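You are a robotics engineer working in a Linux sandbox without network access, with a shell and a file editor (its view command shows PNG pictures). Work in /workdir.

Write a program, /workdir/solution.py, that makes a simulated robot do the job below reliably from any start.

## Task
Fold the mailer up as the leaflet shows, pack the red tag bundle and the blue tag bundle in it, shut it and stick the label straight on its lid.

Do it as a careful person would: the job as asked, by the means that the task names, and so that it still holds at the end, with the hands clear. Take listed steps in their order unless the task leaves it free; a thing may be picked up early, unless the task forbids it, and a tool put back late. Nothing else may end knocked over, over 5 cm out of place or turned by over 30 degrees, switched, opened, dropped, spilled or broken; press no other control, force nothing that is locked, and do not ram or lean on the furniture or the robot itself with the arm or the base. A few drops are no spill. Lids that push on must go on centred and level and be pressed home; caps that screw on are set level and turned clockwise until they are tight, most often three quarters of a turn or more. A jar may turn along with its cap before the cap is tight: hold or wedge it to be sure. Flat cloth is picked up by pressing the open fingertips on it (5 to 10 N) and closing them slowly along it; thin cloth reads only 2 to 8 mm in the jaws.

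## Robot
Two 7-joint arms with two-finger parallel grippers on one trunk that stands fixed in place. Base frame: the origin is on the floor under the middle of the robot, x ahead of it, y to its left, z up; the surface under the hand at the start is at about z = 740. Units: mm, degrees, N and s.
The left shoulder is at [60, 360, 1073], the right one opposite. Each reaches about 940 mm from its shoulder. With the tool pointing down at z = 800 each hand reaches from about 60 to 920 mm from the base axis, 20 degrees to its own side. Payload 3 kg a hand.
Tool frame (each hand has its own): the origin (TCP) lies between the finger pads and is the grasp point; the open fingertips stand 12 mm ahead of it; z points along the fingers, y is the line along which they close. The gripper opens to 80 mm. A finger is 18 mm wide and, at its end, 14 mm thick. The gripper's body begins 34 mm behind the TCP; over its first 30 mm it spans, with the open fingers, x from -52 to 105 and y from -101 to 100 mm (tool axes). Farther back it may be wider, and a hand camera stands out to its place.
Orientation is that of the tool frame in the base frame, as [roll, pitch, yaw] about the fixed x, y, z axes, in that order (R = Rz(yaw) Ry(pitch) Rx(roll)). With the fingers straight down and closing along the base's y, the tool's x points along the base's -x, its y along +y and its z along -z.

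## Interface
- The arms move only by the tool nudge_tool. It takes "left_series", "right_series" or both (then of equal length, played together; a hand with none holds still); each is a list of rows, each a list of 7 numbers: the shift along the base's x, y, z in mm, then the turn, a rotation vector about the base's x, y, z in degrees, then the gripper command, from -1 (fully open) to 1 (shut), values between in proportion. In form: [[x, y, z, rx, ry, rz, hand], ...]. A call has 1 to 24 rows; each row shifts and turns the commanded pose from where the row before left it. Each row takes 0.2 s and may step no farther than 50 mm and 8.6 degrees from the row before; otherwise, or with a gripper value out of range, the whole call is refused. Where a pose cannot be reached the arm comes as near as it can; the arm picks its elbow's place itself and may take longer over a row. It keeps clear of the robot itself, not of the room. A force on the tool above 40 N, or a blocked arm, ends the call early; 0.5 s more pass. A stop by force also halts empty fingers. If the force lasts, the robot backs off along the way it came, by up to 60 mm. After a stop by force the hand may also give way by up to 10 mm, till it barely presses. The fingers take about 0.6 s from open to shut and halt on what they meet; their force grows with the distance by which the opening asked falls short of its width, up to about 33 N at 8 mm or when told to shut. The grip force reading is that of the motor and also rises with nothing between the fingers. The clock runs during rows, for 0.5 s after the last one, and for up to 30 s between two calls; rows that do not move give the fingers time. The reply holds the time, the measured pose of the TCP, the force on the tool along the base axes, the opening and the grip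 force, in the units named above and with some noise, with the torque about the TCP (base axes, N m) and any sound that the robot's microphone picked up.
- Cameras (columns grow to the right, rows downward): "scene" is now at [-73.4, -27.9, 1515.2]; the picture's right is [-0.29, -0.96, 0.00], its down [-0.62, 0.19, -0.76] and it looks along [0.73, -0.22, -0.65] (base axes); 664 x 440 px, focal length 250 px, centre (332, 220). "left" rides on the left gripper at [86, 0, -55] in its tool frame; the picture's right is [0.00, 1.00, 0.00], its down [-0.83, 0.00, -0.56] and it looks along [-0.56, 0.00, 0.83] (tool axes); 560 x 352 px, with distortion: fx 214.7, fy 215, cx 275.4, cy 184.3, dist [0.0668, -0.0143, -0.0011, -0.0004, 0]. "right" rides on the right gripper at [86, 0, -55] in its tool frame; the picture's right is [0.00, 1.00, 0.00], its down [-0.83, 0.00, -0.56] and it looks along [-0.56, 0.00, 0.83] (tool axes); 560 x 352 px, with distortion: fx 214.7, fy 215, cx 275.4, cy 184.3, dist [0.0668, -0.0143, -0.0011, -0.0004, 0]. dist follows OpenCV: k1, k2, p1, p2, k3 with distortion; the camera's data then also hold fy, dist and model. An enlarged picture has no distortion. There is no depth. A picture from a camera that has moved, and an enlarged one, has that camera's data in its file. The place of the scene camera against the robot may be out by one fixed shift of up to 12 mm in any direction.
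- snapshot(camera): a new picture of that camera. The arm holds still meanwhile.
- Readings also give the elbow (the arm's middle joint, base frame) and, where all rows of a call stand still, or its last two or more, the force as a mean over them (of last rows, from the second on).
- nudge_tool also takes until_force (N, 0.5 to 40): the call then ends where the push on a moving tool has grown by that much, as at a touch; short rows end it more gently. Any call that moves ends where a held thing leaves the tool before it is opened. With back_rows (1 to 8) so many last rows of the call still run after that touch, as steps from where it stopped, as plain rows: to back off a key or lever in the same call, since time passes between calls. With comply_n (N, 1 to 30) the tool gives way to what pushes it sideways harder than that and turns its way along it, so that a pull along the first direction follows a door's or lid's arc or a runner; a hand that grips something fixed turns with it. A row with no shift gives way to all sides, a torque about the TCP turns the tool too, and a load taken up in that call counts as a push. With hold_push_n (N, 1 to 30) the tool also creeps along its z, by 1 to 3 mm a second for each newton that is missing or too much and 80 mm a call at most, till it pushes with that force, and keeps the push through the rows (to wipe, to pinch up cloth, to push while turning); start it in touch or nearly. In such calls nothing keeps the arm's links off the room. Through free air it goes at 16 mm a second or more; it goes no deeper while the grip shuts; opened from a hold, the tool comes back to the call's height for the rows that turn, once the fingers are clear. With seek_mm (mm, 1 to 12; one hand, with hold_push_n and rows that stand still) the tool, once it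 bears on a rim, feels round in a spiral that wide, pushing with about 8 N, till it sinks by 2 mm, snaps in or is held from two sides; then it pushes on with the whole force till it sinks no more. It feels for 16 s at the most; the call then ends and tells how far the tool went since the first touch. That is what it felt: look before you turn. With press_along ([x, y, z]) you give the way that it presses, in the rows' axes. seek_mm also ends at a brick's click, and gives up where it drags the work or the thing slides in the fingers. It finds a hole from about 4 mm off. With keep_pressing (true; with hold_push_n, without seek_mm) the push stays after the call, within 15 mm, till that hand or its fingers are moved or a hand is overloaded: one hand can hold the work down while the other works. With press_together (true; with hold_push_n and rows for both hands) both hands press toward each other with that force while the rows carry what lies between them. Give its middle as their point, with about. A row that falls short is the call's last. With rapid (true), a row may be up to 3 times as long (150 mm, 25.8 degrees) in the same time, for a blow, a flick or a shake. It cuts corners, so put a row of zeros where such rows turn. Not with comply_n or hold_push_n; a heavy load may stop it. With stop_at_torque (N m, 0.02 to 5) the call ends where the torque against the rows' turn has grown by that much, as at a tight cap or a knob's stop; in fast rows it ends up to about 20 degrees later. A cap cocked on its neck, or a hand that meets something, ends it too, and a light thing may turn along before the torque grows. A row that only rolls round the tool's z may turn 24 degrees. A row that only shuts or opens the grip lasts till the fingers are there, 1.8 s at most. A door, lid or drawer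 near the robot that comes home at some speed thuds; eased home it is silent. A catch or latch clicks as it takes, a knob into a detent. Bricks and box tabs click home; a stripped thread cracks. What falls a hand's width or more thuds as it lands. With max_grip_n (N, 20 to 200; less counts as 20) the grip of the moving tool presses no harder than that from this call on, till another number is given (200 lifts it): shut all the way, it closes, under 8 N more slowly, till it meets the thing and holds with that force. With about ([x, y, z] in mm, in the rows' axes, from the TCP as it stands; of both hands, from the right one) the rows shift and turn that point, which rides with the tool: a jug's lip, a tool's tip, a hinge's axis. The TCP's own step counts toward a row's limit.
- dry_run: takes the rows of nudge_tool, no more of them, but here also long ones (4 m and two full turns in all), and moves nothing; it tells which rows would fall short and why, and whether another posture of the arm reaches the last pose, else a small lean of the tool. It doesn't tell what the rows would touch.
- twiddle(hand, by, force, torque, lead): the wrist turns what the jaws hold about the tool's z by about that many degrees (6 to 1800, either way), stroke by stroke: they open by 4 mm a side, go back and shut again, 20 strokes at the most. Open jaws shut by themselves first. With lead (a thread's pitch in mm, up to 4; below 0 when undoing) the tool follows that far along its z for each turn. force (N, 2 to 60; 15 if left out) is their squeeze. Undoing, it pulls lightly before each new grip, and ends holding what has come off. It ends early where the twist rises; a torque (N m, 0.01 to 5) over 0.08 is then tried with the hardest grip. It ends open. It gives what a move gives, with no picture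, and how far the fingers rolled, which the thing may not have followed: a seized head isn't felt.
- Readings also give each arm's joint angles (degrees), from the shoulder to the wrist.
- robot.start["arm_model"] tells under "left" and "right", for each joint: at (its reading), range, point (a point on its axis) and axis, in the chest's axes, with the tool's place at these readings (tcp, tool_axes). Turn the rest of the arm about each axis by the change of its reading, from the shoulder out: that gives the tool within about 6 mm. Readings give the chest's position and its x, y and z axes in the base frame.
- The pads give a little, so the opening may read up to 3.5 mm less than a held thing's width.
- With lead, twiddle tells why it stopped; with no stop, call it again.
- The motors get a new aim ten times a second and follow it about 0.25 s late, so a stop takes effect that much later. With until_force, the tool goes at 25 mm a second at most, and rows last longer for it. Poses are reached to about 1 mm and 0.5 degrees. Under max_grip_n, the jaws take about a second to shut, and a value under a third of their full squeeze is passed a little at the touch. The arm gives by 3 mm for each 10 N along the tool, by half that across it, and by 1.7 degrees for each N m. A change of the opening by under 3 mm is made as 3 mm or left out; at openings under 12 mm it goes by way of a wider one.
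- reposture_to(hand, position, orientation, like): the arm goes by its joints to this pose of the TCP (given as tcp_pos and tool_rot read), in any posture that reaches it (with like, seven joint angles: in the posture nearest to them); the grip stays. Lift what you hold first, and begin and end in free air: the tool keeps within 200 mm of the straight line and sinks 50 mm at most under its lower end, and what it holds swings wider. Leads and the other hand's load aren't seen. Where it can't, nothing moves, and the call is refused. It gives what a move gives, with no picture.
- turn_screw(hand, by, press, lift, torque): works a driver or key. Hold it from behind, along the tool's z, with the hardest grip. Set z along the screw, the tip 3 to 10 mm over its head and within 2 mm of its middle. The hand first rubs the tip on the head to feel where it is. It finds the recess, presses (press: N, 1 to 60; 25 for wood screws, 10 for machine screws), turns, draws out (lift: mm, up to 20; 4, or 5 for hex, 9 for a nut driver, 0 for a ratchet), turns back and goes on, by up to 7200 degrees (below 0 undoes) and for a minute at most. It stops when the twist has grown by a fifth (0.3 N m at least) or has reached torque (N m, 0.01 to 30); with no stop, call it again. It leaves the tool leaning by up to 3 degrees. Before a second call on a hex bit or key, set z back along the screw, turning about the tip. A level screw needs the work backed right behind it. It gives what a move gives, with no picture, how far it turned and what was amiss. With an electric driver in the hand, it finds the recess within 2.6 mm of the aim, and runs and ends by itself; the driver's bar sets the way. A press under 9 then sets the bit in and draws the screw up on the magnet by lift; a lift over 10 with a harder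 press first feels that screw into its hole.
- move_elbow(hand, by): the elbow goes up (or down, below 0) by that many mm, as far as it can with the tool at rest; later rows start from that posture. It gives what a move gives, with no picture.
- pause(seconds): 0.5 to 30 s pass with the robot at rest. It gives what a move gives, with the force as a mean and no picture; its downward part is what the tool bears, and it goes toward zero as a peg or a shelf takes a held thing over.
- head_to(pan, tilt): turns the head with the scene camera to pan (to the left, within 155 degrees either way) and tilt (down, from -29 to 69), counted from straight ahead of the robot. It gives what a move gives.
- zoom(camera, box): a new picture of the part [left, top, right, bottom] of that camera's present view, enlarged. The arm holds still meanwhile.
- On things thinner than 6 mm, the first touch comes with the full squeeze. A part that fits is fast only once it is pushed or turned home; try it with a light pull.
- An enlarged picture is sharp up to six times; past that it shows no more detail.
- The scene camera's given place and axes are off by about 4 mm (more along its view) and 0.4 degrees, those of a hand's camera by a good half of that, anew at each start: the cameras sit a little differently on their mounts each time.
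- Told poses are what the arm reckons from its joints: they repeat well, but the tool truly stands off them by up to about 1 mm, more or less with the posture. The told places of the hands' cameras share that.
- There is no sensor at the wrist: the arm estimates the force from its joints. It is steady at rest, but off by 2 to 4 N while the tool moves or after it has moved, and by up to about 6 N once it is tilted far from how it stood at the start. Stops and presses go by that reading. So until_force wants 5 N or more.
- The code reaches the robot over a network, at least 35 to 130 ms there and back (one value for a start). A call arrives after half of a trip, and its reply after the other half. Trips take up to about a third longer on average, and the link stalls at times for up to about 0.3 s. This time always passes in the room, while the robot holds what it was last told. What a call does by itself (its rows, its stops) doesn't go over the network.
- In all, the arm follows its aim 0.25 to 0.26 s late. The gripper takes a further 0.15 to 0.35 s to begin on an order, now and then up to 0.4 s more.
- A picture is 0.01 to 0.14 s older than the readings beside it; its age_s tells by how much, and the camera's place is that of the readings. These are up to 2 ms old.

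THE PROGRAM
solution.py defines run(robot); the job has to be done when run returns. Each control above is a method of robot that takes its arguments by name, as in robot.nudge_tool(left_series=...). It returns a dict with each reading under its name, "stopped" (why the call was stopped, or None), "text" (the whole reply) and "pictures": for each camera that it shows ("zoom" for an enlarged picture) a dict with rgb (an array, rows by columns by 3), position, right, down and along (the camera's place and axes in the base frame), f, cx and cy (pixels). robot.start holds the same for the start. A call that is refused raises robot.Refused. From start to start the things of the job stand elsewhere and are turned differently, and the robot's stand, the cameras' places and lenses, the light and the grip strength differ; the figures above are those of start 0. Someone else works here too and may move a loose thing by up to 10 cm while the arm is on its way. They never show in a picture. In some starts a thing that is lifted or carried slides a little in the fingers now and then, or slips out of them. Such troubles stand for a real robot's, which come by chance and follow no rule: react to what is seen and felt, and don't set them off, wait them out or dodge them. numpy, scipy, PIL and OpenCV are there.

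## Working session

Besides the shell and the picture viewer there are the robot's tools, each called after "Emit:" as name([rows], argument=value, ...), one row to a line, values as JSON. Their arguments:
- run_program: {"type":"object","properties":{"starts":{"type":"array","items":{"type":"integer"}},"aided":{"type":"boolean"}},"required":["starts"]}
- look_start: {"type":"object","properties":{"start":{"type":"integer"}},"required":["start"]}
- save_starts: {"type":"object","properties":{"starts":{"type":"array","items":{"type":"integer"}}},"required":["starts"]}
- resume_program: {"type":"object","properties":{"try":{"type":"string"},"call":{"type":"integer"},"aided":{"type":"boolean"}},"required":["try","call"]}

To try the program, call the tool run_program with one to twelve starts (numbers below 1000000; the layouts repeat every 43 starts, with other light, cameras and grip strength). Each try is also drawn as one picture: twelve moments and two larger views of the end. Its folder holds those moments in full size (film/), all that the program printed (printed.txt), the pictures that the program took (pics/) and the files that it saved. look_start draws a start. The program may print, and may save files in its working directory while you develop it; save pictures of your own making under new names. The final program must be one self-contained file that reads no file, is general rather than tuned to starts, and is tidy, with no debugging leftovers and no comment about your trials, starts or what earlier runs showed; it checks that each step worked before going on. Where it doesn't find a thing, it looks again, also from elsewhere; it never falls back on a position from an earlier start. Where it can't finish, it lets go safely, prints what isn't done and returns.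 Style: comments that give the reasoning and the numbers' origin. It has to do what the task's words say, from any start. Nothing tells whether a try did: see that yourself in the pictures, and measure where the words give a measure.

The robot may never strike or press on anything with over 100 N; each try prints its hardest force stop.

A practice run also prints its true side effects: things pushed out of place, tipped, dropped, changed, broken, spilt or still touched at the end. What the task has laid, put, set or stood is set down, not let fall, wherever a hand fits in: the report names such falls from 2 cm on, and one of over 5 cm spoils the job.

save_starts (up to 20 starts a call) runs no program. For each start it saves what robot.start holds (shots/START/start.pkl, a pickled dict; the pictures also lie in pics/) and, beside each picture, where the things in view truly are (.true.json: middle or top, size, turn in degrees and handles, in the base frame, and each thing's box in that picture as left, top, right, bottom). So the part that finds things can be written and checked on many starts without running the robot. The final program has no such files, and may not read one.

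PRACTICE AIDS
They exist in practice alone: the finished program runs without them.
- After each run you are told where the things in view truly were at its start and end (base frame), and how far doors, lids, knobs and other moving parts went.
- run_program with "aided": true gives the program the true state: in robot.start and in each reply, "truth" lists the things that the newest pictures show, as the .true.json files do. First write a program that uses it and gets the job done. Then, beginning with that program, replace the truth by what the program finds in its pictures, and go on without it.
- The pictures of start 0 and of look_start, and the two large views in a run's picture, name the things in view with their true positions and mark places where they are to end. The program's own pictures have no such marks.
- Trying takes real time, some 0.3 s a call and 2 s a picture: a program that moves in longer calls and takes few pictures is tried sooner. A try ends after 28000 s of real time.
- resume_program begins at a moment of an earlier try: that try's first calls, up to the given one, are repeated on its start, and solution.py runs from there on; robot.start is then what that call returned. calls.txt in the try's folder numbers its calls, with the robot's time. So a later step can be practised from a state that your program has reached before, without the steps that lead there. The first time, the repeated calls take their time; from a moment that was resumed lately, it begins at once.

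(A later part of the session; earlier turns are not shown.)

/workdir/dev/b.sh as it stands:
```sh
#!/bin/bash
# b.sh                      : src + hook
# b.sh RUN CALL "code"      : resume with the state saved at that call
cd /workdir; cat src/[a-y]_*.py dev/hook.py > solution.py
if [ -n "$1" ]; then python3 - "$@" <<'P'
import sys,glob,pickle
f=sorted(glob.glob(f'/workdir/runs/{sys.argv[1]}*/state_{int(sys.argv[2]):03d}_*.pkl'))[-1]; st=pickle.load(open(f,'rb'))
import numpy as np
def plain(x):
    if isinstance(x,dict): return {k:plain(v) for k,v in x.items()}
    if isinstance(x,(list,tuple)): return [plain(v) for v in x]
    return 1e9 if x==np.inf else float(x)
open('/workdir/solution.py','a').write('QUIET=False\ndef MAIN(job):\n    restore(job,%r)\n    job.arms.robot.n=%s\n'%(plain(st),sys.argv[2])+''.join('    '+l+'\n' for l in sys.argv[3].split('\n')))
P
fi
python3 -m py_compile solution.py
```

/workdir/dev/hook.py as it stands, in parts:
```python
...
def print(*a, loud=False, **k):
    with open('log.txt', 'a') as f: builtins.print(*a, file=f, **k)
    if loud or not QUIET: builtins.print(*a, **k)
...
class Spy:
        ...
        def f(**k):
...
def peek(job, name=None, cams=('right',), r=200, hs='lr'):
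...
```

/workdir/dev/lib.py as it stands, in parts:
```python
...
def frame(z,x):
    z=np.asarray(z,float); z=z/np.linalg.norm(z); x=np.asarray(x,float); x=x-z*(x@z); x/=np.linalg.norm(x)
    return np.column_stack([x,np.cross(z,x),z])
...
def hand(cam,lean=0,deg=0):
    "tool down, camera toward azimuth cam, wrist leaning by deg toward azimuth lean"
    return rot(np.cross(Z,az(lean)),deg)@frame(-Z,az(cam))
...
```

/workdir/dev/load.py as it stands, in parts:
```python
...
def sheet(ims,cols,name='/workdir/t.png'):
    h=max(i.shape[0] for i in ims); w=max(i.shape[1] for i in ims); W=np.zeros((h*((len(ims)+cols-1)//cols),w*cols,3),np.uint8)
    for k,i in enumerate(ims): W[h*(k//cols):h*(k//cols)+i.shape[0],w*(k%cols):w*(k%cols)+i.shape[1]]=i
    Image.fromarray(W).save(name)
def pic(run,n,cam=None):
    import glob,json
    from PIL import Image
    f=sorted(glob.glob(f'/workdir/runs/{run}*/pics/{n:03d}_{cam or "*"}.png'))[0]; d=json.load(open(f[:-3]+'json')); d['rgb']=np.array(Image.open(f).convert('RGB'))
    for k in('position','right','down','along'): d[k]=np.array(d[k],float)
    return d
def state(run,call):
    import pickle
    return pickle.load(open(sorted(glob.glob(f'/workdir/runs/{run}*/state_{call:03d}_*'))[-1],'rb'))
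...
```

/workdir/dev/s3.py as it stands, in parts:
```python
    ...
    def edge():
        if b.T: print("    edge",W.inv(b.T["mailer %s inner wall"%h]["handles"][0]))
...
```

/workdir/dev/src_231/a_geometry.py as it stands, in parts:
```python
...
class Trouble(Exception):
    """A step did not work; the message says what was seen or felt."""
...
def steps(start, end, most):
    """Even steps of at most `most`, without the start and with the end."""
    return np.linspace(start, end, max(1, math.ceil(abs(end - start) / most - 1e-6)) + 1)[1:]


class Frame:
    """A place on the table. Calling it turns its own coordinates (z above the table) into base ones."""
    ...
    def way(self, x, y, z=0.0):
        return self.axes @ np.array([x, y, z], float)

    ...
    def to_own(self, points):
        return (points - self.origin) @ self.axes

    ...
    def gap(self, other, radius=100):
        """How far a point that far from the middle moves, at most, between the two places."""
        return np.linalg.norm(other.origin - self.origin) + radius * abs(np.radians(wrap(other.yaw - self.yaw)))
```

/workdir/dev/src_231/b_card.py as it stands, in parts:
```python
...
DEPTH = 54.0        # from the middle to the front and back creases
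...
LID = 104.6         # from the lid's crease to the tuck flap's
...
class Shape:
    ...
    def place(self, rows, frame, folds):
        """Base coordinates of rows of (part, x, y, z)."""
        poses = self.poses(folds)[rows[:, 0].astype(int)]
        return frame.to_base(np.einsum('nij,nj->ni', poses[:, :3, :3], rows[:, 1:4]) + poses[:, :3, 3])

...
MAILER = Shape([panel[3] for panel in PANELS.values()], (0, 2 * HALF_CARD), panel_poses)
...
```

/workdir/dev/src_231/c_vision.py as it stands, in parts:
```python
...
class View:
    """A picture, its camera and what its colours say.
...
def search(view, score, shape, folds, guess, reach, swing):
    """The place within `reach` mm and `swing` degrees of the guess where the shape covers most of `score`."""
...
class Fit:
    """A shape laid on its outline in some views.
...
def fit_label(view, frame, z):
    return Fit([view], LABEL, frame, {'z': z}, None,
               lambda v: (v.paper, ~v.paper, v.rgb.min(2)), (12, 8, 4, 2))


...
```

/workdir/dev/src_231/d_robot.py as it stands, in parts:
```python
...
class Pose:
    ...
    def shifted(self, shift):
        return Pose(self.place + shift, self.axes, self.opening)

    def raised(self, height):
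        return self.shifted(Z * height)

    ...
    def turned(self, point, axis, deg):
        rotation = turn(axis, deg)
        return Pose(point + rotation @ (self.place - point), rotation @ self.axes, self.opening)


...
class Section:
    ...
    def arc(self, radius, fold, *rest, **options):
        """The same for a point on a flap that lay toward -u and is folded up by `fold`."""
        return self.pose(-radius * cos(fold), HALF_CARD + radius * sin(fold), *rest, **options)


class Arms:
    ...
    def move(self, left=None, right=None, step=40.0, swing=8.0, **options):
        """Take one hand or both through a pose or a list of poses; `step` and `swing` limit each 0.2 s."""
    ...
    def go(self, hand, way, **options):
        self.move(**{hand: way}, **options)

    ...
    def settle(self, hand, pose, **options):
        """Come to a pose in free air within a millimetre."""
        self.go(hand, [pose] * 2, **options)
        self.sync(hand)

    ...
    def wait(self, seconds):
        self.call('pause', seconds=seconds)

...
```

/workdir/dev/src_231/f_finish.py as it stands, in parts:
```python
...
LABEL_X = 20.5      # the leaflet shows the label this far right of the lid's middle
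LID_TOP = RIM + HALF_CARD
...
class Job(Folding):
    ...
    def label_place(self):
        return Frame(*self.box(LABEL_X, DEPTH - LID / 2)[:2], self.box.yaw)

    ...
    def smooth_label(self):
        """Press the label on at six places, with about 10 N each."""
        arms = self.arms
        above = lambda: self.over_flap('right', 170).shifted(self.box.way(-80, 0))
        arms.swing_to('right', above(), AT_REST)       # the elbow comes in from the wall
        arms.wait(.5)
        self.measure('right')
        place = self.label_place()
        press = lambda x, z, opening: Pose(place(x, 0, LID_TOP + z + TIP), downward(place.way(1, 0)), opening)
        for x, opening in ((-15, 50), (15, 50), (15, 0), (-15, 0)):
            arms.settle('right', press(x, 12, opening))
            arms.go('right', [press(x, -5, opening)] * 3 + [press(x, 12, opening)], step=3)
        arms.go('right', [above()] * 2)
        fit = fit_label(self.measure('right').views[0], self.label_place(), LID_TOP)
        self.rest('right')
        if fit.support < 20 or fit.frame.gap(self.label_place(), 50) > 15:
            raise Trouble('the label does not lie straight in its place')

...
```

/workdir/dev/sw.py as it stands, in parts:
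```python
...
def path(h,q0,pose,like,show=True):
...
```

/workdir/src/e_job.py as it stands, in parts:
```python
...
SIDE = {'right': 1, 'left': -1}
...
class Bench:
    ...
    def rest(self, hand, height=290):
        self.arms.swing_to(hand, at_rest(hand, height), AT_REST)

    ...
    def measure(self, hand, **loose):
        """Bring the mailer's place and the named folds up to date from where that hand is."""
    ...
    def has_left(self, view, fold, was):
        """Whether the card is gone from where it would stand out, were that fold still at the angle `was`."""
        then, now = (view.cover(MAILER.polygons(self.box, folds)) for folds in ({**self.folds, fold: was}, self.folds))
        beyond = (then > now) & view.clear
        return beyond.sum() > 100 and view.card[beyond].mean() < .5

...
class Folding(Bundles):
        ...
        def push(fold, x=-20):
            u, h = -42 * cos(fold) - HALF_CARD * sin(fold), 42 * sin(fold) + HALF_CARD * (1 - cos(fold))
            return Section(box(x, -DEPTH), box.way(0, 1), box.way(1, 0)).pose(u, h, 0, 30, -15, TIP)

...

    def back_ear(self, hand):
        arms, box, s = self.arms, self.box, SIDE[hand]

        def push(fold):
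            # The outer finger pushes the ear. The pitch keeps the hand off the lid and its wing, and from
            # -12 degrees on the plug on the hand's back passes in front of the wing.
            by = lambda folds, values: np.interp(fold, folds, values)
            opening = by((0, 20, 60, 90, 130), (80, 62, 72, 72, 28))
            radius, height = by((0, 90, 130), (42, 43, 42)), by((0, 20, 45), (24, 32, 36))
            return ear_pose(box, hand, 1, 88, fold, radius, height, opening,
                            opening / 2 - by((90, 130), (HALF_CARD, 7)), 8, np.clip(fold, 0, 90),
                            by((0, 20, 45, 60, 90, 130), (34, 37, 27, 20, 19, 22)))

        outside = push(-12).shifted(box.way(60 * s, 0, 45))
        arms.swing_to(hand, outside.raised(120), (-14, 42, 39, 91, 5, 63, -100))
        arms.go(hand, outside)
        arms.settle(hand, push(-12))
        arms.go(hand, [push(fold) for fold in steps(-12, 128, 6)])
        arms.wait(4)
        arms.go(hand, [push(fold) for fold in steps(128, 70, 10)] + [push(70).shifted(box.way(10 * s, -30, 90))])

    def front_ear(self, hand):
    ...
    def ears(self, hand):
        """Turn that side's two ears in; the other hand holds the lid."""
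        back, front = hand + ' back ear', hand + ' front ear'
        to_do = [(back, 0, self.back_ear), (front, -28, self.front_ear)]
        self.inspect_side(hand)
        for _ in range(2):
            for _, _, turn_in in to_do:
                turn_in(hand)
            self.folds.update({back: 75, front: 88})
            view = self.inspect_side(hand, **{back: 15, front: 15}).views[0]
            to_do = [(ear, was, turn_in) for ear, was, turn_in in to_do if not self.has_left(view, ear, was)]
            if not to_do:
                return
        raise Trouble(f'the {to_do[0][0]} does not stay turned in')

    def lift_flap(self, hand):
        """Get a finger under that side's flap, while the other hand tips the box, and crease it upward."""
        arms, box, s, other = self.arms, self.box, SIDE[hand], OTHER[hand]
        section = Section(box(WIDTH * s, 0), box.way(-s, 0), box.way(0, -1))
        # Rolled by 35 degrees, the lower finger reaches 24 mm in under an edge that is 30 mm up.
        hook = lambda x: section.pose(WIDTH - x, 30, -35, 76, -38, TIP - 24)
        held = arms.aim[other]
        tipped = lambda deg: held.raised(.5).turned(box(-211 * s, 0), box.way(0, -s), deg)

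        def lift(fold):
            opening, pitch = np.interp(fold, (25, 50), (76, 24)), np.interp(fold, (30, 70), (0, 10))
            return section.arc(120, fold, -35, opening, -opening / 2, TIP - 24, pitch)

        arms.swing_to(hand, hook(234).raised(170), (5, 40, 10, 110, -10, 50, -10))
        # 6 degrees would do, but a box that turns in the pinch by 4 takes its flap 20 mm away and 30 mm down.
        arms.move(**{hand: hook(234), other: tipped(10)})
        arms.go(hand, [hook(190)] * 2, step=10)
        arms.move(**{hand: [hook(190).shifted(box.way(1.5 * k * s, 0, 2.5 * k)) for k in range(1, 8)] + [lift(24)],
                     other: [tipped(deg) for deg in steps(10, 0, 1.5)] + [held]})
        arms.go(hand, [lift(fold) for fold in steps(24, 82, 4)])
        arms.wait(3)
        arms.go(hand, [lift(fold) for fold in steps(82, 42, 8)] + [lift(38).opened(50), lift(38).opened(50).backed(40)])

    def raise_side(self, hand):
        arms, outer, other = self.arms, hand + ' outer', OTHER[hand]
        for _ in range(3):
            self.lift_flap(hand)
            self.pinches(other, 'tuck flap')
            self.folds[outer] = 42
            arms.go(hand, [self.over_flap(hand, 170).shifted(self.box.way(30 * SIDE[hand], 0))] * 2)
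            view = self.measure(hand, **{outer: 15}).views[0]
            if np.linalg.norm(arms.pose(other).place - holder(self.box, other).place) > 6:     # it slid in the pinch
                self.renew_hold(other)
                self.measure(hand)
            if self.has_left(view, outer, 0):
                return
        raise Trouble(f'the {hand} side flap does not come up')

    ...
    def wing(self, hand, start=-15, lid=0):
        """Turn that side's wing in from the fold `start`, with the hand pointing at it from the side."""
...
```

```bash
cd /workdir; cp -r src dev/src_236; python3 - <<'P'
p='src/e_job.py'; s=open(p).read()
def rep(a,b):
    global s
    assert s.count(a)==1,a
    s=s.replace(a,b)
rep('''    def back_ear(self, hand):
        arms, box, s = self.arms, self.box, SIDE[hand]
''','''    def back_ear(self, hand, start=-12):
        """Push that side's back ear in from the fold `start`, so far that it springs back to about 82 degrees."""
        arms, box, s = self.arms, self.box, SIDE[hand]
''')
rep('''            # -12 degrees on the plug on the hand's back passes in front of the wing.
''','''            # -12 degrees on the plug on the hand's back passes in front of the wing. At 130 degrees the hand
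            # has reached the lid, and goes on along it.
''')
rep('''by((0, 90, 130), (42, 43, 42)), by''','''by((0, 90, 130, 140), (42, 43, 42, 50)), by''')
rep('''        outside = push(-12).shifted(box.way(60 * s, 0, 45))
''','''        outside = push(start).shifted(box.way(60 * s, 0, 45) if start < 0 else box.way(10 * s, -30, 90))
''')
rep('''        arms.settle(hand, push(-12))
        arms.go(hand, [push(fold) for fold in steps(-12, 128, 6)])
        arms.wait(4)
        arms.go(hand, [push(fold) for fold in steps(128, 70, 10)] + [push(70).shifted(box.way(10 * s, -30, 90))])
''','''        arms.settle(hand, push(start))
        arms.go(hand, [push(fold) for fold in (*steps(start, 128, 6), *steps(128, 138, 3))])
        arms.wait(4)
        arms.go(hand, [push(fold) for fold in (133, *steps(138, 70, 10), 70)]
                + [push(70).shifted(box.way(10 * s, -30, 90))])
'''.replace('(133, *steps(138, 70, 10), 70)','steps(138, 70, 8)').replace('''steps(138, 70, 8)]
                + [push(70)''','''steps(138, 70, 8)] + [push(70)'''))
rep("self.folds.update({back: 75, front: 88})","self.folds.update({back: 82, front: 88})")
rep('''        arms.move(**{hand: hook(234), other: tipped(10)})
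''','''        tip = 0 if self.folds.get(hand + ' top', 0) > 15 else 10        # a flap that is bent there is up already
        arms.move(**{hand: hook(234), other: tipped(tip)})
''')
rep("steps(10, 0, 1.5)] + [held]","steps(tip, 0, 1.5)] + [held]")
rep('''            if self.has_left(view, outer, 0):
                return
        raise Trouble(f'the {hand} side flap does not come up')''','''            if not self.has_left(view, outer, 0):
                continue
            if self.folds[outer] > 30:
                return
            # A back ear that sticks out by 20 degrees holds the wall down, and the flap bends at its top instead.
            self.folds.update({outer: 5, hand + ' top': 25})
            self.measure(hand, **{outer: 8, hand + ' top': 15})
            self.back_ear(hand, 55)
        raise Trouble(f'the {hand} side flap does not come up')''')
open(p,'w').write(s)
p='src/f_finish.py'; s=open(p).read()
rep('''        fit = fit_label(self.measure('right').views[0], self.label_place(), LID_TOP)
        self.rest('right')
        if fit.support < 20 or fit.frame.gap(self.label_place(), 50) > 15:
''','''        view, place = self.measure('right').views[0], self.label_place()
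        self.rest('right')
        # The label has 10 mm to spare before it would stand out over the lid's front or back edge.
        fit = max((fit_label(view, Frame(*place(0, y)[:2], place.yaw), LID_TOP) for y in (0, -16, 16)),
                  key=lambda fit: fit.support)
        if fit.support < 20 or abs(place.to_own(fit.frame.origin)[1]) > 10 or fit.frame.gap(place, 50) > 15:
''')
open(p,'w').write(s)
P
diff -r dev/src_236 src; python3 - <<'P'
import sys; sys.path.insert(0,'/workdir/dev')
from load import *
import os
for run in sorted(glob.glob('/workdir/runs/23[23]_start*')):
    run=os.path.basename(run); f=sorted(glob.glob(f'/workdir/runs/{run}/pics/*_right.png'))[-1]; n=int(os.path.basename(f)[:3])
    v=View(pic(run,n),np.zeros(6),[]); st=state('234_start540',392)
    c=v.data['position']; best=None
    start,_=search(v,v.card-v.table.astype(float),MAILER,st['folds'],Frame(c[0]+55,c[1]+175,-108),130,40)
    b=Fit([v],MAILER,start,st['folds']); place=Frame(*b.frame(LABEL_X, DEPTH - LID / 2)[:2], b.frame.yaw)
    fits=[fit_label(v, Frame(*place(0, y)[:2], place.yaw), LID_TOP) for y in (0,-16,16)]
    print(run,b.support,[(l.support,round(l.bare,2),place.to_own(l.frame.origin)[:2].round(1).tolist(),round(l.frame.yaw-place.yaw,1)) for l in fits])
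P
```

```text
diff -r dev/src_236/e_job.py src/e_job.py
607c607,608
<     def back_ear(self, hand):
---
>     def back_ear(self, hand, start=-12):
>         """Push that side's back ear in from the fold `start`, so far that it springs back to about 82 degrees."""
612c613,614
<             # -12 degrees on the plug on the hand's back passes in front of the wing.
---
>             # -12 degrees on the plug on the hand's back passes in front of the wing. At 130 degrees the hand
>             # has reached the lid, and goes on along it.
615c617
<             radius, height = by((0, 90, 130), (42, 43, 42)), by((0, 20, 45), (24, 32, 36))
---
>             radius, height = by((0, 90, 130, 140), (42, 43, 42, 50)), by((0, 20, 45), (24, 32, 36))
620c622
<         outside = push(-12).shifted(box.way(60 * s, 0, 45))
---
>         outside = push(start).shifted(box.way(60 * s, 0, 45) if start < 0 else box.way(10 * s, -30, 90))
623,624c625,626
<         arms.settle(hand, push(-12))
<         arms.go(hand, [push(fold) for fold in steps(-12, 128, 6)])
---
>         arms.settle(hand, push(start))
>         arms.go(hand, [push(fold) for fold in (*steps(start, 128, 6), *steps(128, 138, 3))])
626c628
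<         arms.go(hand, [push(fold) for fold in steps(128, 70, 10)] + [push(70).shifted(box.way(10 * s, -30, 90))])
---
>         arms.go(hand, [push(fold) for fold in steps(138, 70, 8)] + [push(70).shifted(box.way(10 * s, -30, 90))])
655c657
<             self.folds.update({back: 75, front: 88})
---
>             self.folds.update({back: 82, front: 88})
677c679,680
<         arms.move(**{hand: hook(234), other: tipped(10)})
---
>         tip = 0 if self.folds.get(hand + ' top', 0) > 15 else 10        # a flap that is bent there is up already
>         arms.move(**{hand: hook(234), other: tipped(tip)})
680c683
<                      other: [tipped(deg) for deg in steps(10, 0, 1.5)] + [held]})
---
>                      other: [tipped(deg) for deg in steps(tip, 0, 1.5)] + [held]})
696c699,701
<             if self.has_left(view, outer, 0):
---
>             if not self.has_left(view, outer, 0):
>                 continue
>             if self.folds[outer] > 30:
697a703,706
>             # A back ear that sticks out by 20 degrees holds the wall down, and the flap bends at its top instead.
>             self.folds.update({outer: 5, hand + ' top': 25})
>             self.measure(hand, **{outer: 8, hand + ' top': 15})
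>             self.back_ear(hand, 55)
diff -r dev/src_236/f_finish.py src/f_finish.py
242c242
<         fit = fit_label(self.measure('right').views[0], self.label_place(), LID_TOP)
---
>         view, place = self.measure('right').views[0], self.label_place()
244c244,247
<         if fit.support < 20 or fit.frame.gap(self.label_place(), 50) > 15:
---
>         # The label has 10 mm to spare before it would stand out over the lid's front or back edge.
>         fit = max((fit_label(view, Frame(*place(0, y)[:2], place.yaw), LID_TOP) for y in (0, -16, 16)),
>                   key=lambda fit: fit.support)
>         if fit.support < 20 or abs(place.to_own(fit.frame.origin)[1]) > 10 or fit.frame.gap(place, 50) > 15:
232_start528 201 [(58, np.float32(0.0), [2.0, 1.3], 2.0), (27, np.float32(0.15), [2.8, -15.8], 2.8), (28, np.float32(0.15), [1.3, 16.1], 2.8)]
232_start532 123 [(50, np.float32(0.0), [3.1, 1.6], 2.3), (27, np.float32(0.15), [3.9, -15.7], 2.7), (50, np.float32(0.0), [3.1, 1.6], 2.3)]
232_start535 174 [(57, np.float32(0.0), [-2.9, -3.4], 1.6), (57, np.float32(0.0), [-2.9, -3.4], 1.6), (26, np.float32(0.15), [-3.8, 15.8], 2.6)]
233_start536 144 [(58, np.float32(0.0), [4.5, 0.4], 0.9), (28, np.float32(0.15), [5.0, -15.7], 1.4), (27, np.float32(0.15), [4.1, 16.3], 2.3)]
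233_start537 199 [(56, np.float32(0.0), [2.7, -0.8], 1.9), (28, np.float32(0.15), [3.4, -15.7], 2.8), (27, np.float32(0.15), [1.8, 16.2], 2.9)]
233_start538 198 [(58, np.float32(0.0), [-0.8, -2.3], 2.4), (58, np.float32(0.0), [-0.8, -2.3], 2.4), (58, np.float32(0.0), [-0.8, -2.3], 2.4)]
233_start539 167 [(58, np.float32(0.0), [1.0, -1.6], 1.7), (28, np.float32(0.15), [1.6, -15.9], 2.3), (27, np.float32(0.15), [0.2, 16.0], 2.8)]
233_start540 111 [(28, np.float32(0.15), [-0.6, 0.1], 2.7), (22, np.float32(0.3), [0.2, -15.9], 2.9), (44, np.float32(0.0), [-1.3, 17.0], 2.2)]
233_start541 144 [(58, np.float32(0.0), [3.6, -0.5], 1.4), (28, np.float32(0.15), [4.3, -15.8], 1.9), (27, np.float32(0.15), [3.1, 16.1], 2.7)]
233_start542 139 [(58, np.float32(0.0), [-1.6, -3.0], 1.6), (58, np.float32(0.0), [-1.6, -3.0], 1.6), (27, np.float32(0.15), [-2.5, 15.9], 2.6)]
233_start543 150 [(0, np.float32(1.0), [0.0, 0.0], 0.0), (0, np.float32(1.0), [0.0, -16.0], 0.0), (0, np.float32(1.0), [-0.0, 16.0], 0.0)]
```

```bash
cd /workdir; dev/b.sh 234_start543 218 "go_on(job, 'raise_side left', 'lock_side left'); peek(job, 'end', ('left',))"
```

```text
(no output)
```

Emit:
resume_program(try="234_start543", call=218, aided=true)

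```text
start 543: the program ran to its end; ended at 505 s after 43 calls; force stops 0; side effects: order box flap is still touched; picture: runs/237_start543/film.png
truly, at the start (base frame, mm): mailer middle [488.0, -134.0, 741.0], turned 76.0 degrees; red tag bundle middle [499.0, 140.0, 748.0], turned 61.0 degrees; mailer inside top [484.0, -133.0, 743.0], turned 76.0 degrees; blue tag bundle middle [663.0, 161.0, 748.0], turned -44.0 degrees; label middle [439.0, -499.0, 815.0], turned -62.0 degrees; mailer right inner wall middle [533.0, 40.0, 741.0], turned to 0.0 degrees (shut 90.0, open 0.0); mailer right wall top middle [525.0, 10.0, 741.0], turned to 0.0 degrees (shut 90.0, open 0.0); mailer right outer wall middle [517.0, -21.0, 741.0], turned to -0.0 degrees (shut 90.0, open 0.0); mailer right back ear middle [436.0, -9.0, 741.0], turned to 0.0 degrees (shut 90.0, open 0.0); mailer right front ear middle [594.0, -50.0, 741.0], turned to -0.0 degrees (shut 90.0, open 0.0); mailer left front ear middle [539.0, -260.0, 741.0], turned to -0.0 degrees (shut 90.0, open 0.0); mailer left wall top middle [451.0, -279.0, 741.0], turned to 0.0 degrees (shut 90.0, open 0.0); mailer left inner wall middle [443.0, -309.0, 741.0], turned to 0.0 degrees (shut 90.0, open 0.0); label feeder middle [475.0, -480.0, 777.0], turned -62.0 degrees; mailer left outer wall middle [459.0, -248.0, 741.0], turned to -0.0 degrees (shut 90.0, open 0.0); mailer right lid wing middle [353.0, 1.0, 741.0], turned to 0.0 degrees (shut 90.0, open 0.0)
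truly, at the end (base frame, mm): mailer middle [470.0, -57.0, 742.0], turned -108.0 degrees; red tag bundle middle [657.0, 340.0, 748.0], turned 180.0 degrees; mailer inside top [474.0, -58.0, 743.0], turned -108.0 degrees; blue tag bundle middle [654.0, 420.0, 748.0], turned 0.0 degrees; label middle [439.0, -499.0, 815.0], turned -62.0 degrees; mailer tuck flap middle [516.0, -71.0, 928.0], turned to -2.7 degrees (shut 90.0, open 0.0); mailer right lid wing middle [489.0, -166.0, 852.0], turned to -1.2 degrees (shut 90.0, open 0.0); mailer lid middle [519.0, -73.0, 851.0], turned to 4.1 degrees (shut 90.0, open 0.0); mailer left lid wing middle [549.0, 20.0, 852.0], turned to -1.2 degrees (shut 90.0, open 0.0); mailer left inner wall middle [524.0, 108.0, 768.0], turned to 0.5 degrees (shut 90.0, open 0.0); mailer right wall top middle [444.0, -138.0, 799.0], turned to 88.5 degrees (shut 90.0, open 0.0); mailer left wall top middle [516.0, 84.0, 750.0], turned to 29.5 degrees (shut 90.0, open 0.0); mailer right back ear middle [473.0, -147.0, 769.0], turned to 89.5 degrees (shut 90.0, open 0.0); mailer back wall middle [522.0, -74.0, 770.0], turned to 89.6 degrees (shut 90.0, open 0.0); mailer right inner wall middle [445.0, -134.0, 771.0], turned to 90.8 degrees (shut 90.0, open 0.0); mailer right outer wall middle [443.0, -141.0, 770.0], turned to 89.5 degrees (shut 90.0, open 0.0)
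truly, parts that move: mailer right inner wall turns from 90 (shut) to 0 (open) degrees: 0 at the start, 0 to 90.8 on the way, 90.8 at the end; mailer right wall top turns from 90 (shut) to 0 (open) degrees: 0 at the start, 0 to 88.5 on the way, 88.5 at the end; mailer right outer wall turns from 90 (shut) to 0 (open) degrees: -0 at the start, -0 to 89.5 on the way, 89.5 at the end; mailer right back ear turns from 90 (shut) to 0 (open) degrees: 0 at the start, 0 to 89.5 on the way, 89.5 at the end; mailer right front ear turns from 90 (shut) to 0 (open) degrees: -0 at the start, -0 to 89.5 on the way, 89.5 at the end; mailer left front ear turns from 90 (shut) to 0 (open) degrees: -0 at the start, -0 to 80.5 on the way, 80.4 at the end; mailer left wall top turns from 90 (shut) to 0 (open) degrees: 0 at the start, -2.5 to 29.5 on the way, 29.5 at the end; mailer left inner wall turns from 90 (shut) to 0 (open) degrees: 0 at the start, -2.1 to 9.6 on the way, 0.5 at the end
225 lift_flap l
  227 measure l err 4.5,0.2,0.1 n185 b0.00 LO~13 | BW=89 LWT=27 L=5 RBE=90 RIW=91 ROW=90 RWT=88 TF=-3
  228 measure l err 3.7,0.2,0.0 n205 b0.00 LO~5 LT~26 | BW=89 LWT=27 L=5 RBE=90 RIW=91 ROW=90 RWT=88 TF=-3
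241 lift_flap l
  243 measure l err 1.5,-0.6,0.1 n133 b0.00 LO~95 | BW=90 LWT=29 L=5 RBE=90 RIW=91 ROW=90 RWT=88 TF=-3
245 renew_hold r
  246 measure l err 2.4,0.6,0.1 n141 b0.00  | BW=90 LWT=28 L=4 RBE=90 RIW=91 ROW=90 RWT=88 TF=-3
253 lift_flap l
  255 measure l err 1.8,-0.4,-0.0 n121 b0.00 LO~95 | BW=90 LWT=30 L=5 RBE=90 RIW=91 ROW=90 RWT=88 TF=-3
257 renew_hold r
  258 measure l err 3.1,-0.1,-0.1 n134 b0.00  | BW=90 LWT=30 L=4 RBE=90 RIW=91 ROW=90 RWT=88 TF=-3
TROUBLE 258 the left side flap does not come up [('go_on', 1962), ('raise_side', 1429)]
left [-210.    -4.   170.4] [-0.1  1.3  0.3] 56.4 [-19.  12.  43. 133. -14.  38. -74.]
right [ 51.4  47.3 202.7] [1.  1.4 1.4] 2.7 [ 22.  -0.   7. 145.  47.  22. -85.]
BW=90 LWT=30 L=4 RBE=90 RIW=91 ROW=90 RWT=88 TF=-3
BW=90 LWT=30 L=4 RBE=90 RIW=91 ROW=90 RWT=88 TF=-3
BW=90 LWT=30 L=4 RBE=90 RIW=91 ROW=90 RWT=88 TF=-3
```

```bash
cd /workdir; dev/b.sh 234_start543 218 "job.lift_flap('left'); job.folds.update({'left outer': 5, 'left top': 25}); job.arms.go('left', [job.over_flap('left', 170).shifted(job.box.way(-30, 0))] * 2); job.measure('left', left_outer=8, left_top=15)
trace(job, cams=('left',), hs='l')
job.back_ear('left', 55); job.lift_flap('left')"
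```

```text
(no output)
```

Emit:
resume_program(try="234_start543", call=218, aided=true)

```text
start 543: the program ran to its end; ended at 474 s after 31 calls; force stops 0; side effects: order box flap is still touched; picture: runs/238_start543/film.png
truly, at the start (base frame, mm): mailer middle [488.0, -134.0, 741.0], turned 76.0 degrees; red tag bundle middle [499.0, 140.0, 748.0], turned 61.0 degrees; mailer inside top [484.0, -133.0, 743.0], turned 76.0 degrees; blue tag bundle middle [663.0, 161.0, 748.0], turned -44.0 degrees; label middle [439.0, -499.0, 815.0], turned -62.0 degrees; mailer right inner wall middle [533.0, 40.0, 741.0], turned to 0.0 degrees (shut 90.0, open 0.0); mailer right wall top middle [525.0, 10.0, 741.0], turned to 0.0 degrees (shut 90.0, open 0.0); mailer right outer wall middle [517.0, -21.0, 741.0], turned to -0.0 degrees (shut 90.0, open 0.0); mailer right back ear middle [436.0, -9.0, 741.0], turned to 0.0 degrees (shut 90.0, open 0.0); mailer right front ear middle [594.0, -50.0, 741.0], turned to -0.0 degrees (shut 90.0, open 0.0); mailer left front ear middle [539.0, -260.0, 741.0], turned to -0.0 degrees (shut 90.0, open 0.0); mailer left wall top middle [451.0, -279.0, 741.0], turned to 0.0 degrees (shut 90.0, open 0.0); mailer left inner wall middle [443.0, -309.0, 741.0], turned to 0.0 degrees (shut 90.0, open 0.0); label feeder middle [475.0, -480.0, 777.0], turned -62.0 degrees; mailer left outer wall middle [459.0, -248.0, 741.0], turned to -0.0 degrees (shut 90.0, open 0.0); mailer right lid wing middle [353.0, 1.0, 741.0], turned to 0.0 degrees (shut 90.0, open 0.0)
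truly, at the end (base frame, mm): mailer middle [460.0, -54.0, 742.0], turned -108.0 degrees; red tag bundle middle [657.0, 340.0, 748.0], turned 180.0 degrees; mailer inside top [464.0, -55.0, 743.0], turned -108.0 degrees; blue tag bundle middle [654.0, 420.0, 748.0], turned 0.0 degrees; label middle [439.0, -499.0, 815.0], turned -62.0 degrees; mailer tuck flap middle [504.0, -68.0, 928.0], turned to -3.4 degrees (shut 90.0, open 0.0); mailer left inner wall middle [514.0, 112.0, 767.0], turned to 0.5 degrees (shut 90.0, open 0.0); mailer left lid wing middle [539.0, 24.0, 852.0], turned to -1.2 degrees (shut 90.0, open 0.0); mailer lid middle [508.0, -69.0, 851.0], turned to 4.8 degrees (shut 90.0, open 0.0); mailer right lid wing middle [478.0, -162.0, 852.0], turned to -1.2 degrees (shut 90.0, open 0.0); mailer left wall top middle [506.0, 87.0, 749.0], turned to 28.5 degrees (shut 90.0, open 0.0); mailer left outer wall middle [496.0, 57.0, 744.0], turned to 5.6 degrees (shut 90.0, open 0.0); mailer left front ear middle [458.0, 40.0, 769.0], turned to 80.4 degrees (shut 90.0, open 0.0); mailer left back ear middle [517.0, 22.0, 769.0], turned to 79.2 degrees (shut 90.0, open 0.0); mailer right wall top middle [434.0, -135.0, 799.0], turned to 88.5 degrees (shut 90.0, open 0.0); mailer right back ear middle [463.0, -144.0, 769.0], turned to 89.5 degrees (shut 90.0, open 0.0)
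truly, parts that move: mailer right inner wall turns from 90 (shut) to 0 (open) degrees: 0 at the start, 0 to 90.8 on the way, 90.8 at the end; mailer right wall top turns from 90 (shut) to 0 (open) degrees: 0 at the start, 0 to 88.5 on the way, 88.5 at the end; mailer right outer wall turns from 90 (shut) to 0 (open) degrees: -0 at the start, -0 to 89.5 on the way, 89.5 at the end; mailer right back ear turns from 90 (shut) to 0 (open) degrees: 0 at the start, 0 to 89.5 on the way, 89.5 at the end; mailer right front ear turns from 90 (shut) to 0 (open) degrees: -0 at the start, -0 to 89.5 on the way, 89.5 at the end; mailer left front ear turns from 90 (shut) to 0 (open) degrees: -0 at the start, -0 to 80.5 on the way, 80.4 at the end; mailer left wall top turns from 90 (shut) to 0 (open) degrees: 0 at the start, -2.5 to 28.5 on the way, 28.5 at the end; mailer left inner wall turns from 90 (shut) to 0 (open) degrees: 0 at the start, -2.1 to 10.3 on the way, 0.5 at the end
225 lift_flap l
  227 measure l err 3.4,0.0,0.2 n216 b0.00 LO~6 LT~27 | BW=89 LWT=28 L=5 RBE=90 RIW=91 ROW=90 RWT=88 TF=-3
  > t01 l [-93.2 -31.9 137. ] e[ 0.1 -0.5  0.4] F[0.4 0.3 2.8] w71.1 
       FW=90 LBE=70 LFE=80 LOW=6 LWT=28 L=5 RWT=88 TF=-3 @3.4,0.0,0.2 t0
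  > t02 l [-83.6  -1.6  46.8] e[-0.3 -0.2  0.2] F[-0.9 -0.5  1.9] w71.1 
       BW=90 FW=90 LBE=70 LFE=80 LOW=6 LWT=28 L=4 TF=-3 @3.4,0.0,0.2 t0
  > t03 l [-41.3  20.1  45.7] e[ 0.7 -0.  -0.2] F[-1.8 -0.8  0.1] w27.2 
       BW=90 FW=90 LBE=135 LFE=80 LOW=6 LWT=28 L=7 RIW=91 TF=-5 @3.4,6.3,0.2 t0
  > t04 l [-77.9 -28.6 136.6] e[-0.   0.5 -0.1] F[-2.7  1.7  0.3] w72.4 
       FW=90 LBE=79 LFE=80 LOW=6 LWT=28 L=5 RWT=88 TF=-4 @3.4,3.2,0.2 t0
  > t05 l [-196.     0.    42.6] e[0.2 0.  0.3] F[ 1.2  0.2 -0.1] w76.5 
       LBE=79 LFE=80 LOW=6 LWT=28 L=5 RBE=90 RWT=88 TF=-4 @3.4,3.2,0.2 t0
  > t06 l [-151.9   -0.4   42.7] e[ 0.3 -0.4  0.4] F[0.8 0.8 2.6] w76.5 
       FW=90 LBE=79 LFE=80 LOW=6 LWT=28 L=5 RWT=88 TF=-4 @3.4,3.2,0.2 t0
  > t07 l [-159.8    0.7   62.3] e[ 0.3  0.7 -0.1] F[0.6 0.9 0.6] w76.5 
       FW=90 LBE=79 LFE=80 LOW=7 LWT=28 L=5 RWT=88 TF=-4 @3.4,3.2,0.2 t0
  > t08 l [-88.3  -0.3 117.9] e[ 0.2 -0.3  0.4] F[-0.3  1.6  0.4] w24.1 
       BW=89 FW=89 LBE=79 LFE=80 LOW=6 LWT=28 L=5 TF=-4 @4.0,1.3,0.2 t0
  > t09 l [-179.6   -1.5  111.8] e[-0.5 -0.1 -0.6] F[ 1.9  0.9 -0.2] w50.3 
       LBE=79 LFE=80 LOW=6 LWT=28 L=5 RBE=90 RWT=88 TF=-3 @4.0,1.3,0.2 t0
249 lift_flap l
```

```bash
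cd /workdir; python3 - <<'P'
import sys; sys.path.insert(0,'dev')
from load import *
fs=sorted(glob.glob('runs/238_start543/p_t*_l.png'))
print(fs)
sheet([cv2.resize(np.array(Image.open(f).convert('RGB')),None,fx=.75,fy=.75) for f in fs],3)
P
```

```text
['runs/238_start543/p_t01_l.png', 'runs/238_start543/p_t02_l.png', 'runs/238_start543/p_t03_l.png', 'runs/238_start543/p_t04_l.png', 'runs/238_start543/p_t05_l.png', 'runs/238_start543/p_t06_l.png', 'runs/238_start543/p_t07_l.png', 'runs/238_start543/p_t08_l.png', 'runs/238_start543/p_t09_l.png']
```

View /workdir/t.png

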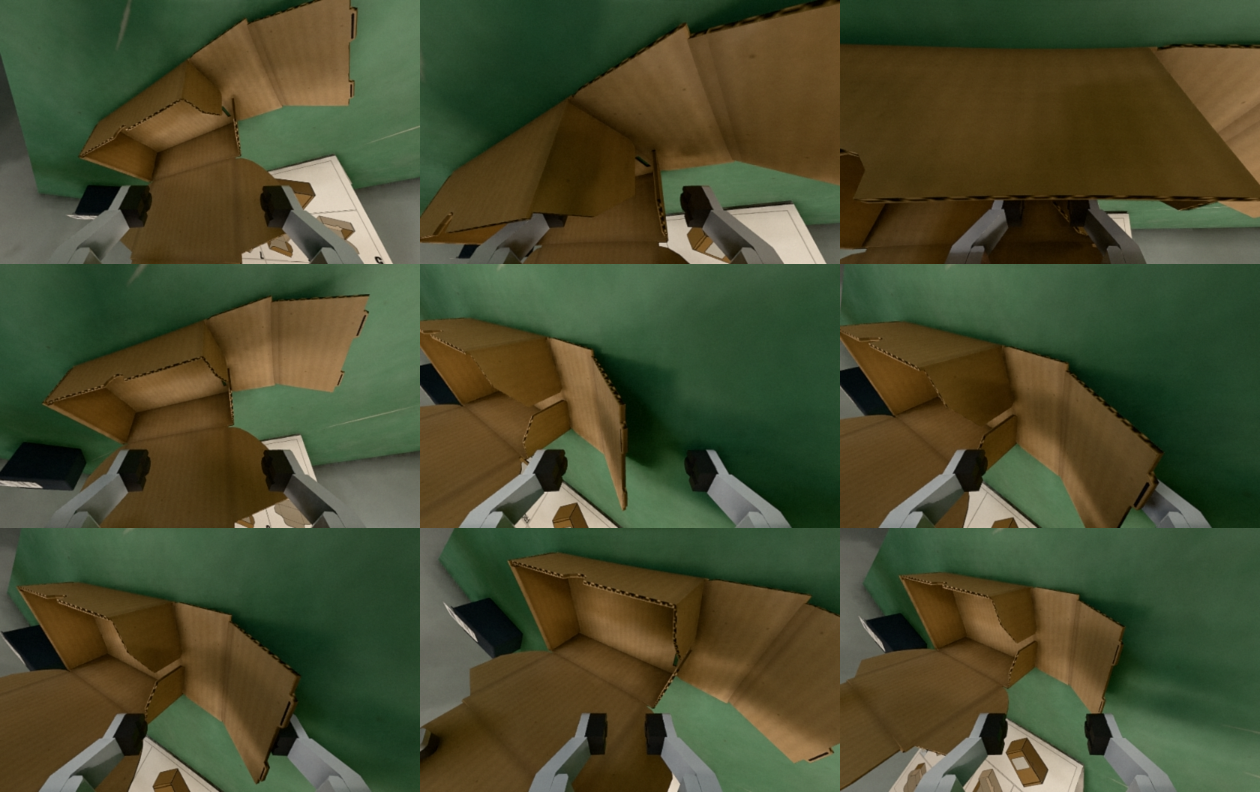

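```bash
cd /workdir; cat >> dev/hook.py <<'P'
def trace_lift(job, hand, n=3, only=(4,)):
    arms = job.arms; f = arms.call; c = [0]
    def w(control, **k):
        if control != 'nudge_tool' or len(k) > 1 or len(k.get(hand + '_series', ())) != 15: return f(control, **k)
        for i in range(0, 15, n):
            r = f(control, **{hand + '_series': k[hand + '_series'][i:i + n]}); c[0] += 1; peek(job, 'r%02d' % c[0], (hand,), hs=hand[0])
        return r
    arms.call = w
P
dev/b.sh 234_start543 218 "job.back_ear('left', 55); job.inspect_side('left'); trace_lift(job, 'left')
job.lift_flap('left'); peek(job, 'end', ('left',))"
```

```text
(no output)
```

Emit:
resume_program(try="234_start543", call=218, aided=true)

```text
start 543: the program ran to its end; ended at 458 s after 25 calls; force stops 0; side effects: order box flap is still touched; picture: runs/239_start543/film.png
truly, at the start (base frame, mm): mailer middle [488.0, -134.0, 741.0], turned 76.0 degrees; red tag bundle middle [499.0, 140.0, 748.0], turned 61.0 degrees; mailer inside top [484.0, -133.0, 743.0], turned 76.0 degrees; blue tag bundle middle [663.0, 161.0, 748.0], turned -44.0 degrees; label middle [439.0, -499.0, 815.0], turned -62.0 degrees; mailer right inner wall middle [533.0, 40.0, 741.0], turned to 0.0 degrees (shut 90.0, open 0.0); mailer right wall top middle [525.0, 10.0, 741.0], turned to 0.0 degrees (shut 90.0, open 0.0); mailer right outer wall middle [517.0, -21.0, 741.0], turned to -0.0 degrees (shut 90.0, open 0.0); mailer right back ear middle [436.0, -9.0, 741.0], turned to 0.0 degrees (shut 90.0, open 0.0); mailer right front ear middle [594.0, -50.0, 741.0], turned to -0.0 degrees (shut 90.0, open 0.0); mailer left front ear middle [539.0, -260.0, 741.0],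 turned to -0.0 degrees (shut 90.0, open 0.0); mailer left wall top middle [451.0, -279.0, 741.0], turned to 0.0 degrees (shut 90.0, open 0.0); mailer left inner wall middle [443.0, -309.0, 741.0], turned to 0.0 degrees (shut 90.0, open 0.0); label feeder middle [475.0, -480.0, 777.0], turned -62.0 degrees; mailer left outer wall middle [459.0, -248.0, 741.0], turned to -0.0 degrees (shut 90.0, open 0.0); mailer right lid wing middle [353.0, 1.0, 741.0], turned to 0.0 degrees (shut 90.0, open 0.0)
truly, at the end (base frame, mm): mailer middle [460.0, -53.0, 742.0], turned -108.0 degrees; red tag bundle middle [657.0, 340.0, 748.0], turned 180.0 degrees; mailer inside top [464.0, -55.0, 743.0], turned -108.0 degrees; blue tag bundle middle [654.0, 420.0, 748.0], turned 0.0 degrees; label middle [439.0, -499.0, 815.0], turned -62.0 degrees; mailer tuck flap middle [504.0, -68.0, 928.0], turned to -3.8 degrees (shut 90.0, open 0.0); mailer left inner wall middle [508.0, 93.0, 806.0], turned to 1.4 degrees (shut 90.0, open 0.0); mailer left wall top middle [501.0, 72.0, 783.0], turned to 1.4 degrees (shut 90.0, open 0.0); mailer left lid wing middle [539.0, 24.0, 852.0], turned to -1.6 degrees (shut 90.0, open 0.0); mailer lid middle [508.0, -69.0, 851.0], turned to 5.5 degrees (shut 90.0, open 0.0); mailer right lid wing middle [478.0, -162.0, 852.0], turned to -1.2 degrees (shut 90.0, open 0.0); mailer left outer wall middle [494.0, 50.0, 761.0], turned to 43.6 degrees (shut 90.0, open 0.0); mailer left front ear middle [458.0, 39.0, 769.0], turned to 84.5 degrees (shut 90.0, open 0.0); mailer left back ear middle [516.0, 20.0, 769.0], turned to 84.7 degrees (shut 90.0, open 0.0); mailer right wall top middle [433.0, -134.0, 799.0], turned to 88.5 degrees (shut 90.0, open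 0.0); mailer right back ear middle [462.0, -144.0, 769.0], turned to 89.5 degrees (shut 90.0, open 0.0)
truly, parts that move: mailer right inner wall turns from 90 (shut) to 0 (open) degrees: 0 at the start, 0 to 90.8 on the way, 90.8 at the end; mailer right wall top turns from 90 (shut) to 0 (open) degrees: 0 at the start, 0 to 88.5 on the way, 88.5 at the end; mailer right outer wall turns from 90 (shut) to 0 (open) degrees: -0 at the start, -0 to 89.5 on the way, 89.5 at the end; mailer right back ear turns from 90 (shut) to 0 (open) degrees: 0 at the start, 0 to 89.5 on the way, 89.5 at the end; mailer right front ear turns from 90 (shut) to 0 (open) degrees: -0 at the start, -0 to 89.5 on the way, 89.5 at the end; mailer left front ear turns from 90 (shut) to 0 (open) degrees: -0 at the start, -0 to 88.9 on the way, 84.5 at the end; mailer left wall top turns from 90 (shut) to 0 (open) degrees: 0 at the start, -2.4 to 12.5 on the way, 1.4 at the end; mailer left inner wall turns from 90 (shut) to 0 (open) degrees: 0 at the start, -2 to 11.2 on the way, 1.4 at the end
  226 measure l err 2.8,-0.4,0.1 n206 b0.00  | LBE=79 LFE=80 L=5 RBE=90 RWT=88 TF=-4
  > r01 l [-157.     0.4   76.5] e[ 3.1  0.4 14.1] F[-1.1 -0.1 -0.8] w54.1 
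       FW=90 LBE=80 LFE=81 LIW=11 LOW=23 LWT=12 L=7 RWT=88 TF=-5 @2.5,0.5,0.1 t0
  > r02 l [-150.9    0.5   88.5] e[ 9.3  0.5 26.1] F[-1.4 -1.   0.4] w30.3 
       BW=88 LBE=83 LFE=84 LIW=8 LOW=38 LWT=9 L=7 RWT=88 TF=-5 @2.8,-0.4,0.1 t0
  > r03 l [-134.     0.4  101.4] e[26.1  0.4 39. ] F[ 0.2  1.  -0.2] w24.1 
       BW=89 LBE=86 LFE=86 LIW=6 LOW=54 LWT=7 L=7 RWT=88 TF=-5 @2.8,-0.4,0.1 t0
  > r04 l [-111.9    0.2  111.8] e[48.3  0.2 49.4] F[-3.5  1.4  1.5] w24.1 
       BW=89 FW=89 LBE=88 LFE=88 LIW=6 LOW=69 LWT=7 L=7 TF=-5 @2.8,-0.4,0.1 t0
  > r05 l [-88.7   0.4 117.4] e[71.5  0.4 55. ] F[-2.   1.2  2.1] w24.1 
       BW=89 FW=89 LBE=89 LFE=89 LIW=5 LOW=84 LWT=6 L=7 TF=-4 @2.8,-0.4,0.1 t0
242 lift_flap l
  > end l [-179.3   -1.2  112.4] e[-0.2  0.2 -0. ] F[0.3 1.3 0.6] w50.3 r [ 50.4  44.  201.6] e[ 0.7 -0.4 -0.2] F[-1.1  1.8  1.4] w2.7 
       LBE=85 LFE=84 LOW=44 L=6 RBE=90 RWT=88 TF=-4 @2.2,-1.7,0.1 t0
```

```bash
cd /workdir; python3 - <<'P'
p='src/e_job.py'; s=open(p).read()
def rep(a,b):
    global s
    assert s.count(a)==1,a
    s=s.replace(a,b)
rep('''        tip = 0 if self.folds.get(hand + ' top', 0) > 15 else 10        # a flap that is bent there is up already
''','')
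rep('''        tipped = lambda deg: held.raised(.5).turned(box(-211 * s, 0), box.way(0, -s), deg)
''','''        tipped = lambda deg: held.raised(.5).turned(box(-211 * s, 0), box.way(0, -s), deg)
        # 6 degrees would do, but a box that turns in the pinch by 4 takes its flap 20 mm away and 30 mm down.
        # A flap that is bent at the wall's top has its edge up already, and nearer to the crease.
        tip, radius = (0, 104) if self.folds.get(hand + ' top', 0) > 15 else (10, 120)
''')
rep('''        # 6 degrees would do, but a box that turns in the pinch by 4 takes its flap 20 mm away and 30 mm down.
        arms.move(**{hand: hook(234)''','''        arms.move(**{hand: hook(234)''')
rep("section.arc(120, fold, -35,","section.arc(radius, fold, -35,")
rep("*steps(128, 138, 3))","*steps(128, 136, 3))")
rep("steps(138, 70, 8)]","steps(136, 70, 8)]")
open(p,'w').write(s)
P
dev/b.sh 234_start543 218 "go_on(job, 'raise_side left', 'lock_side left'); peek(job, 'end', ('left',))"
```

```text
(no output)
```

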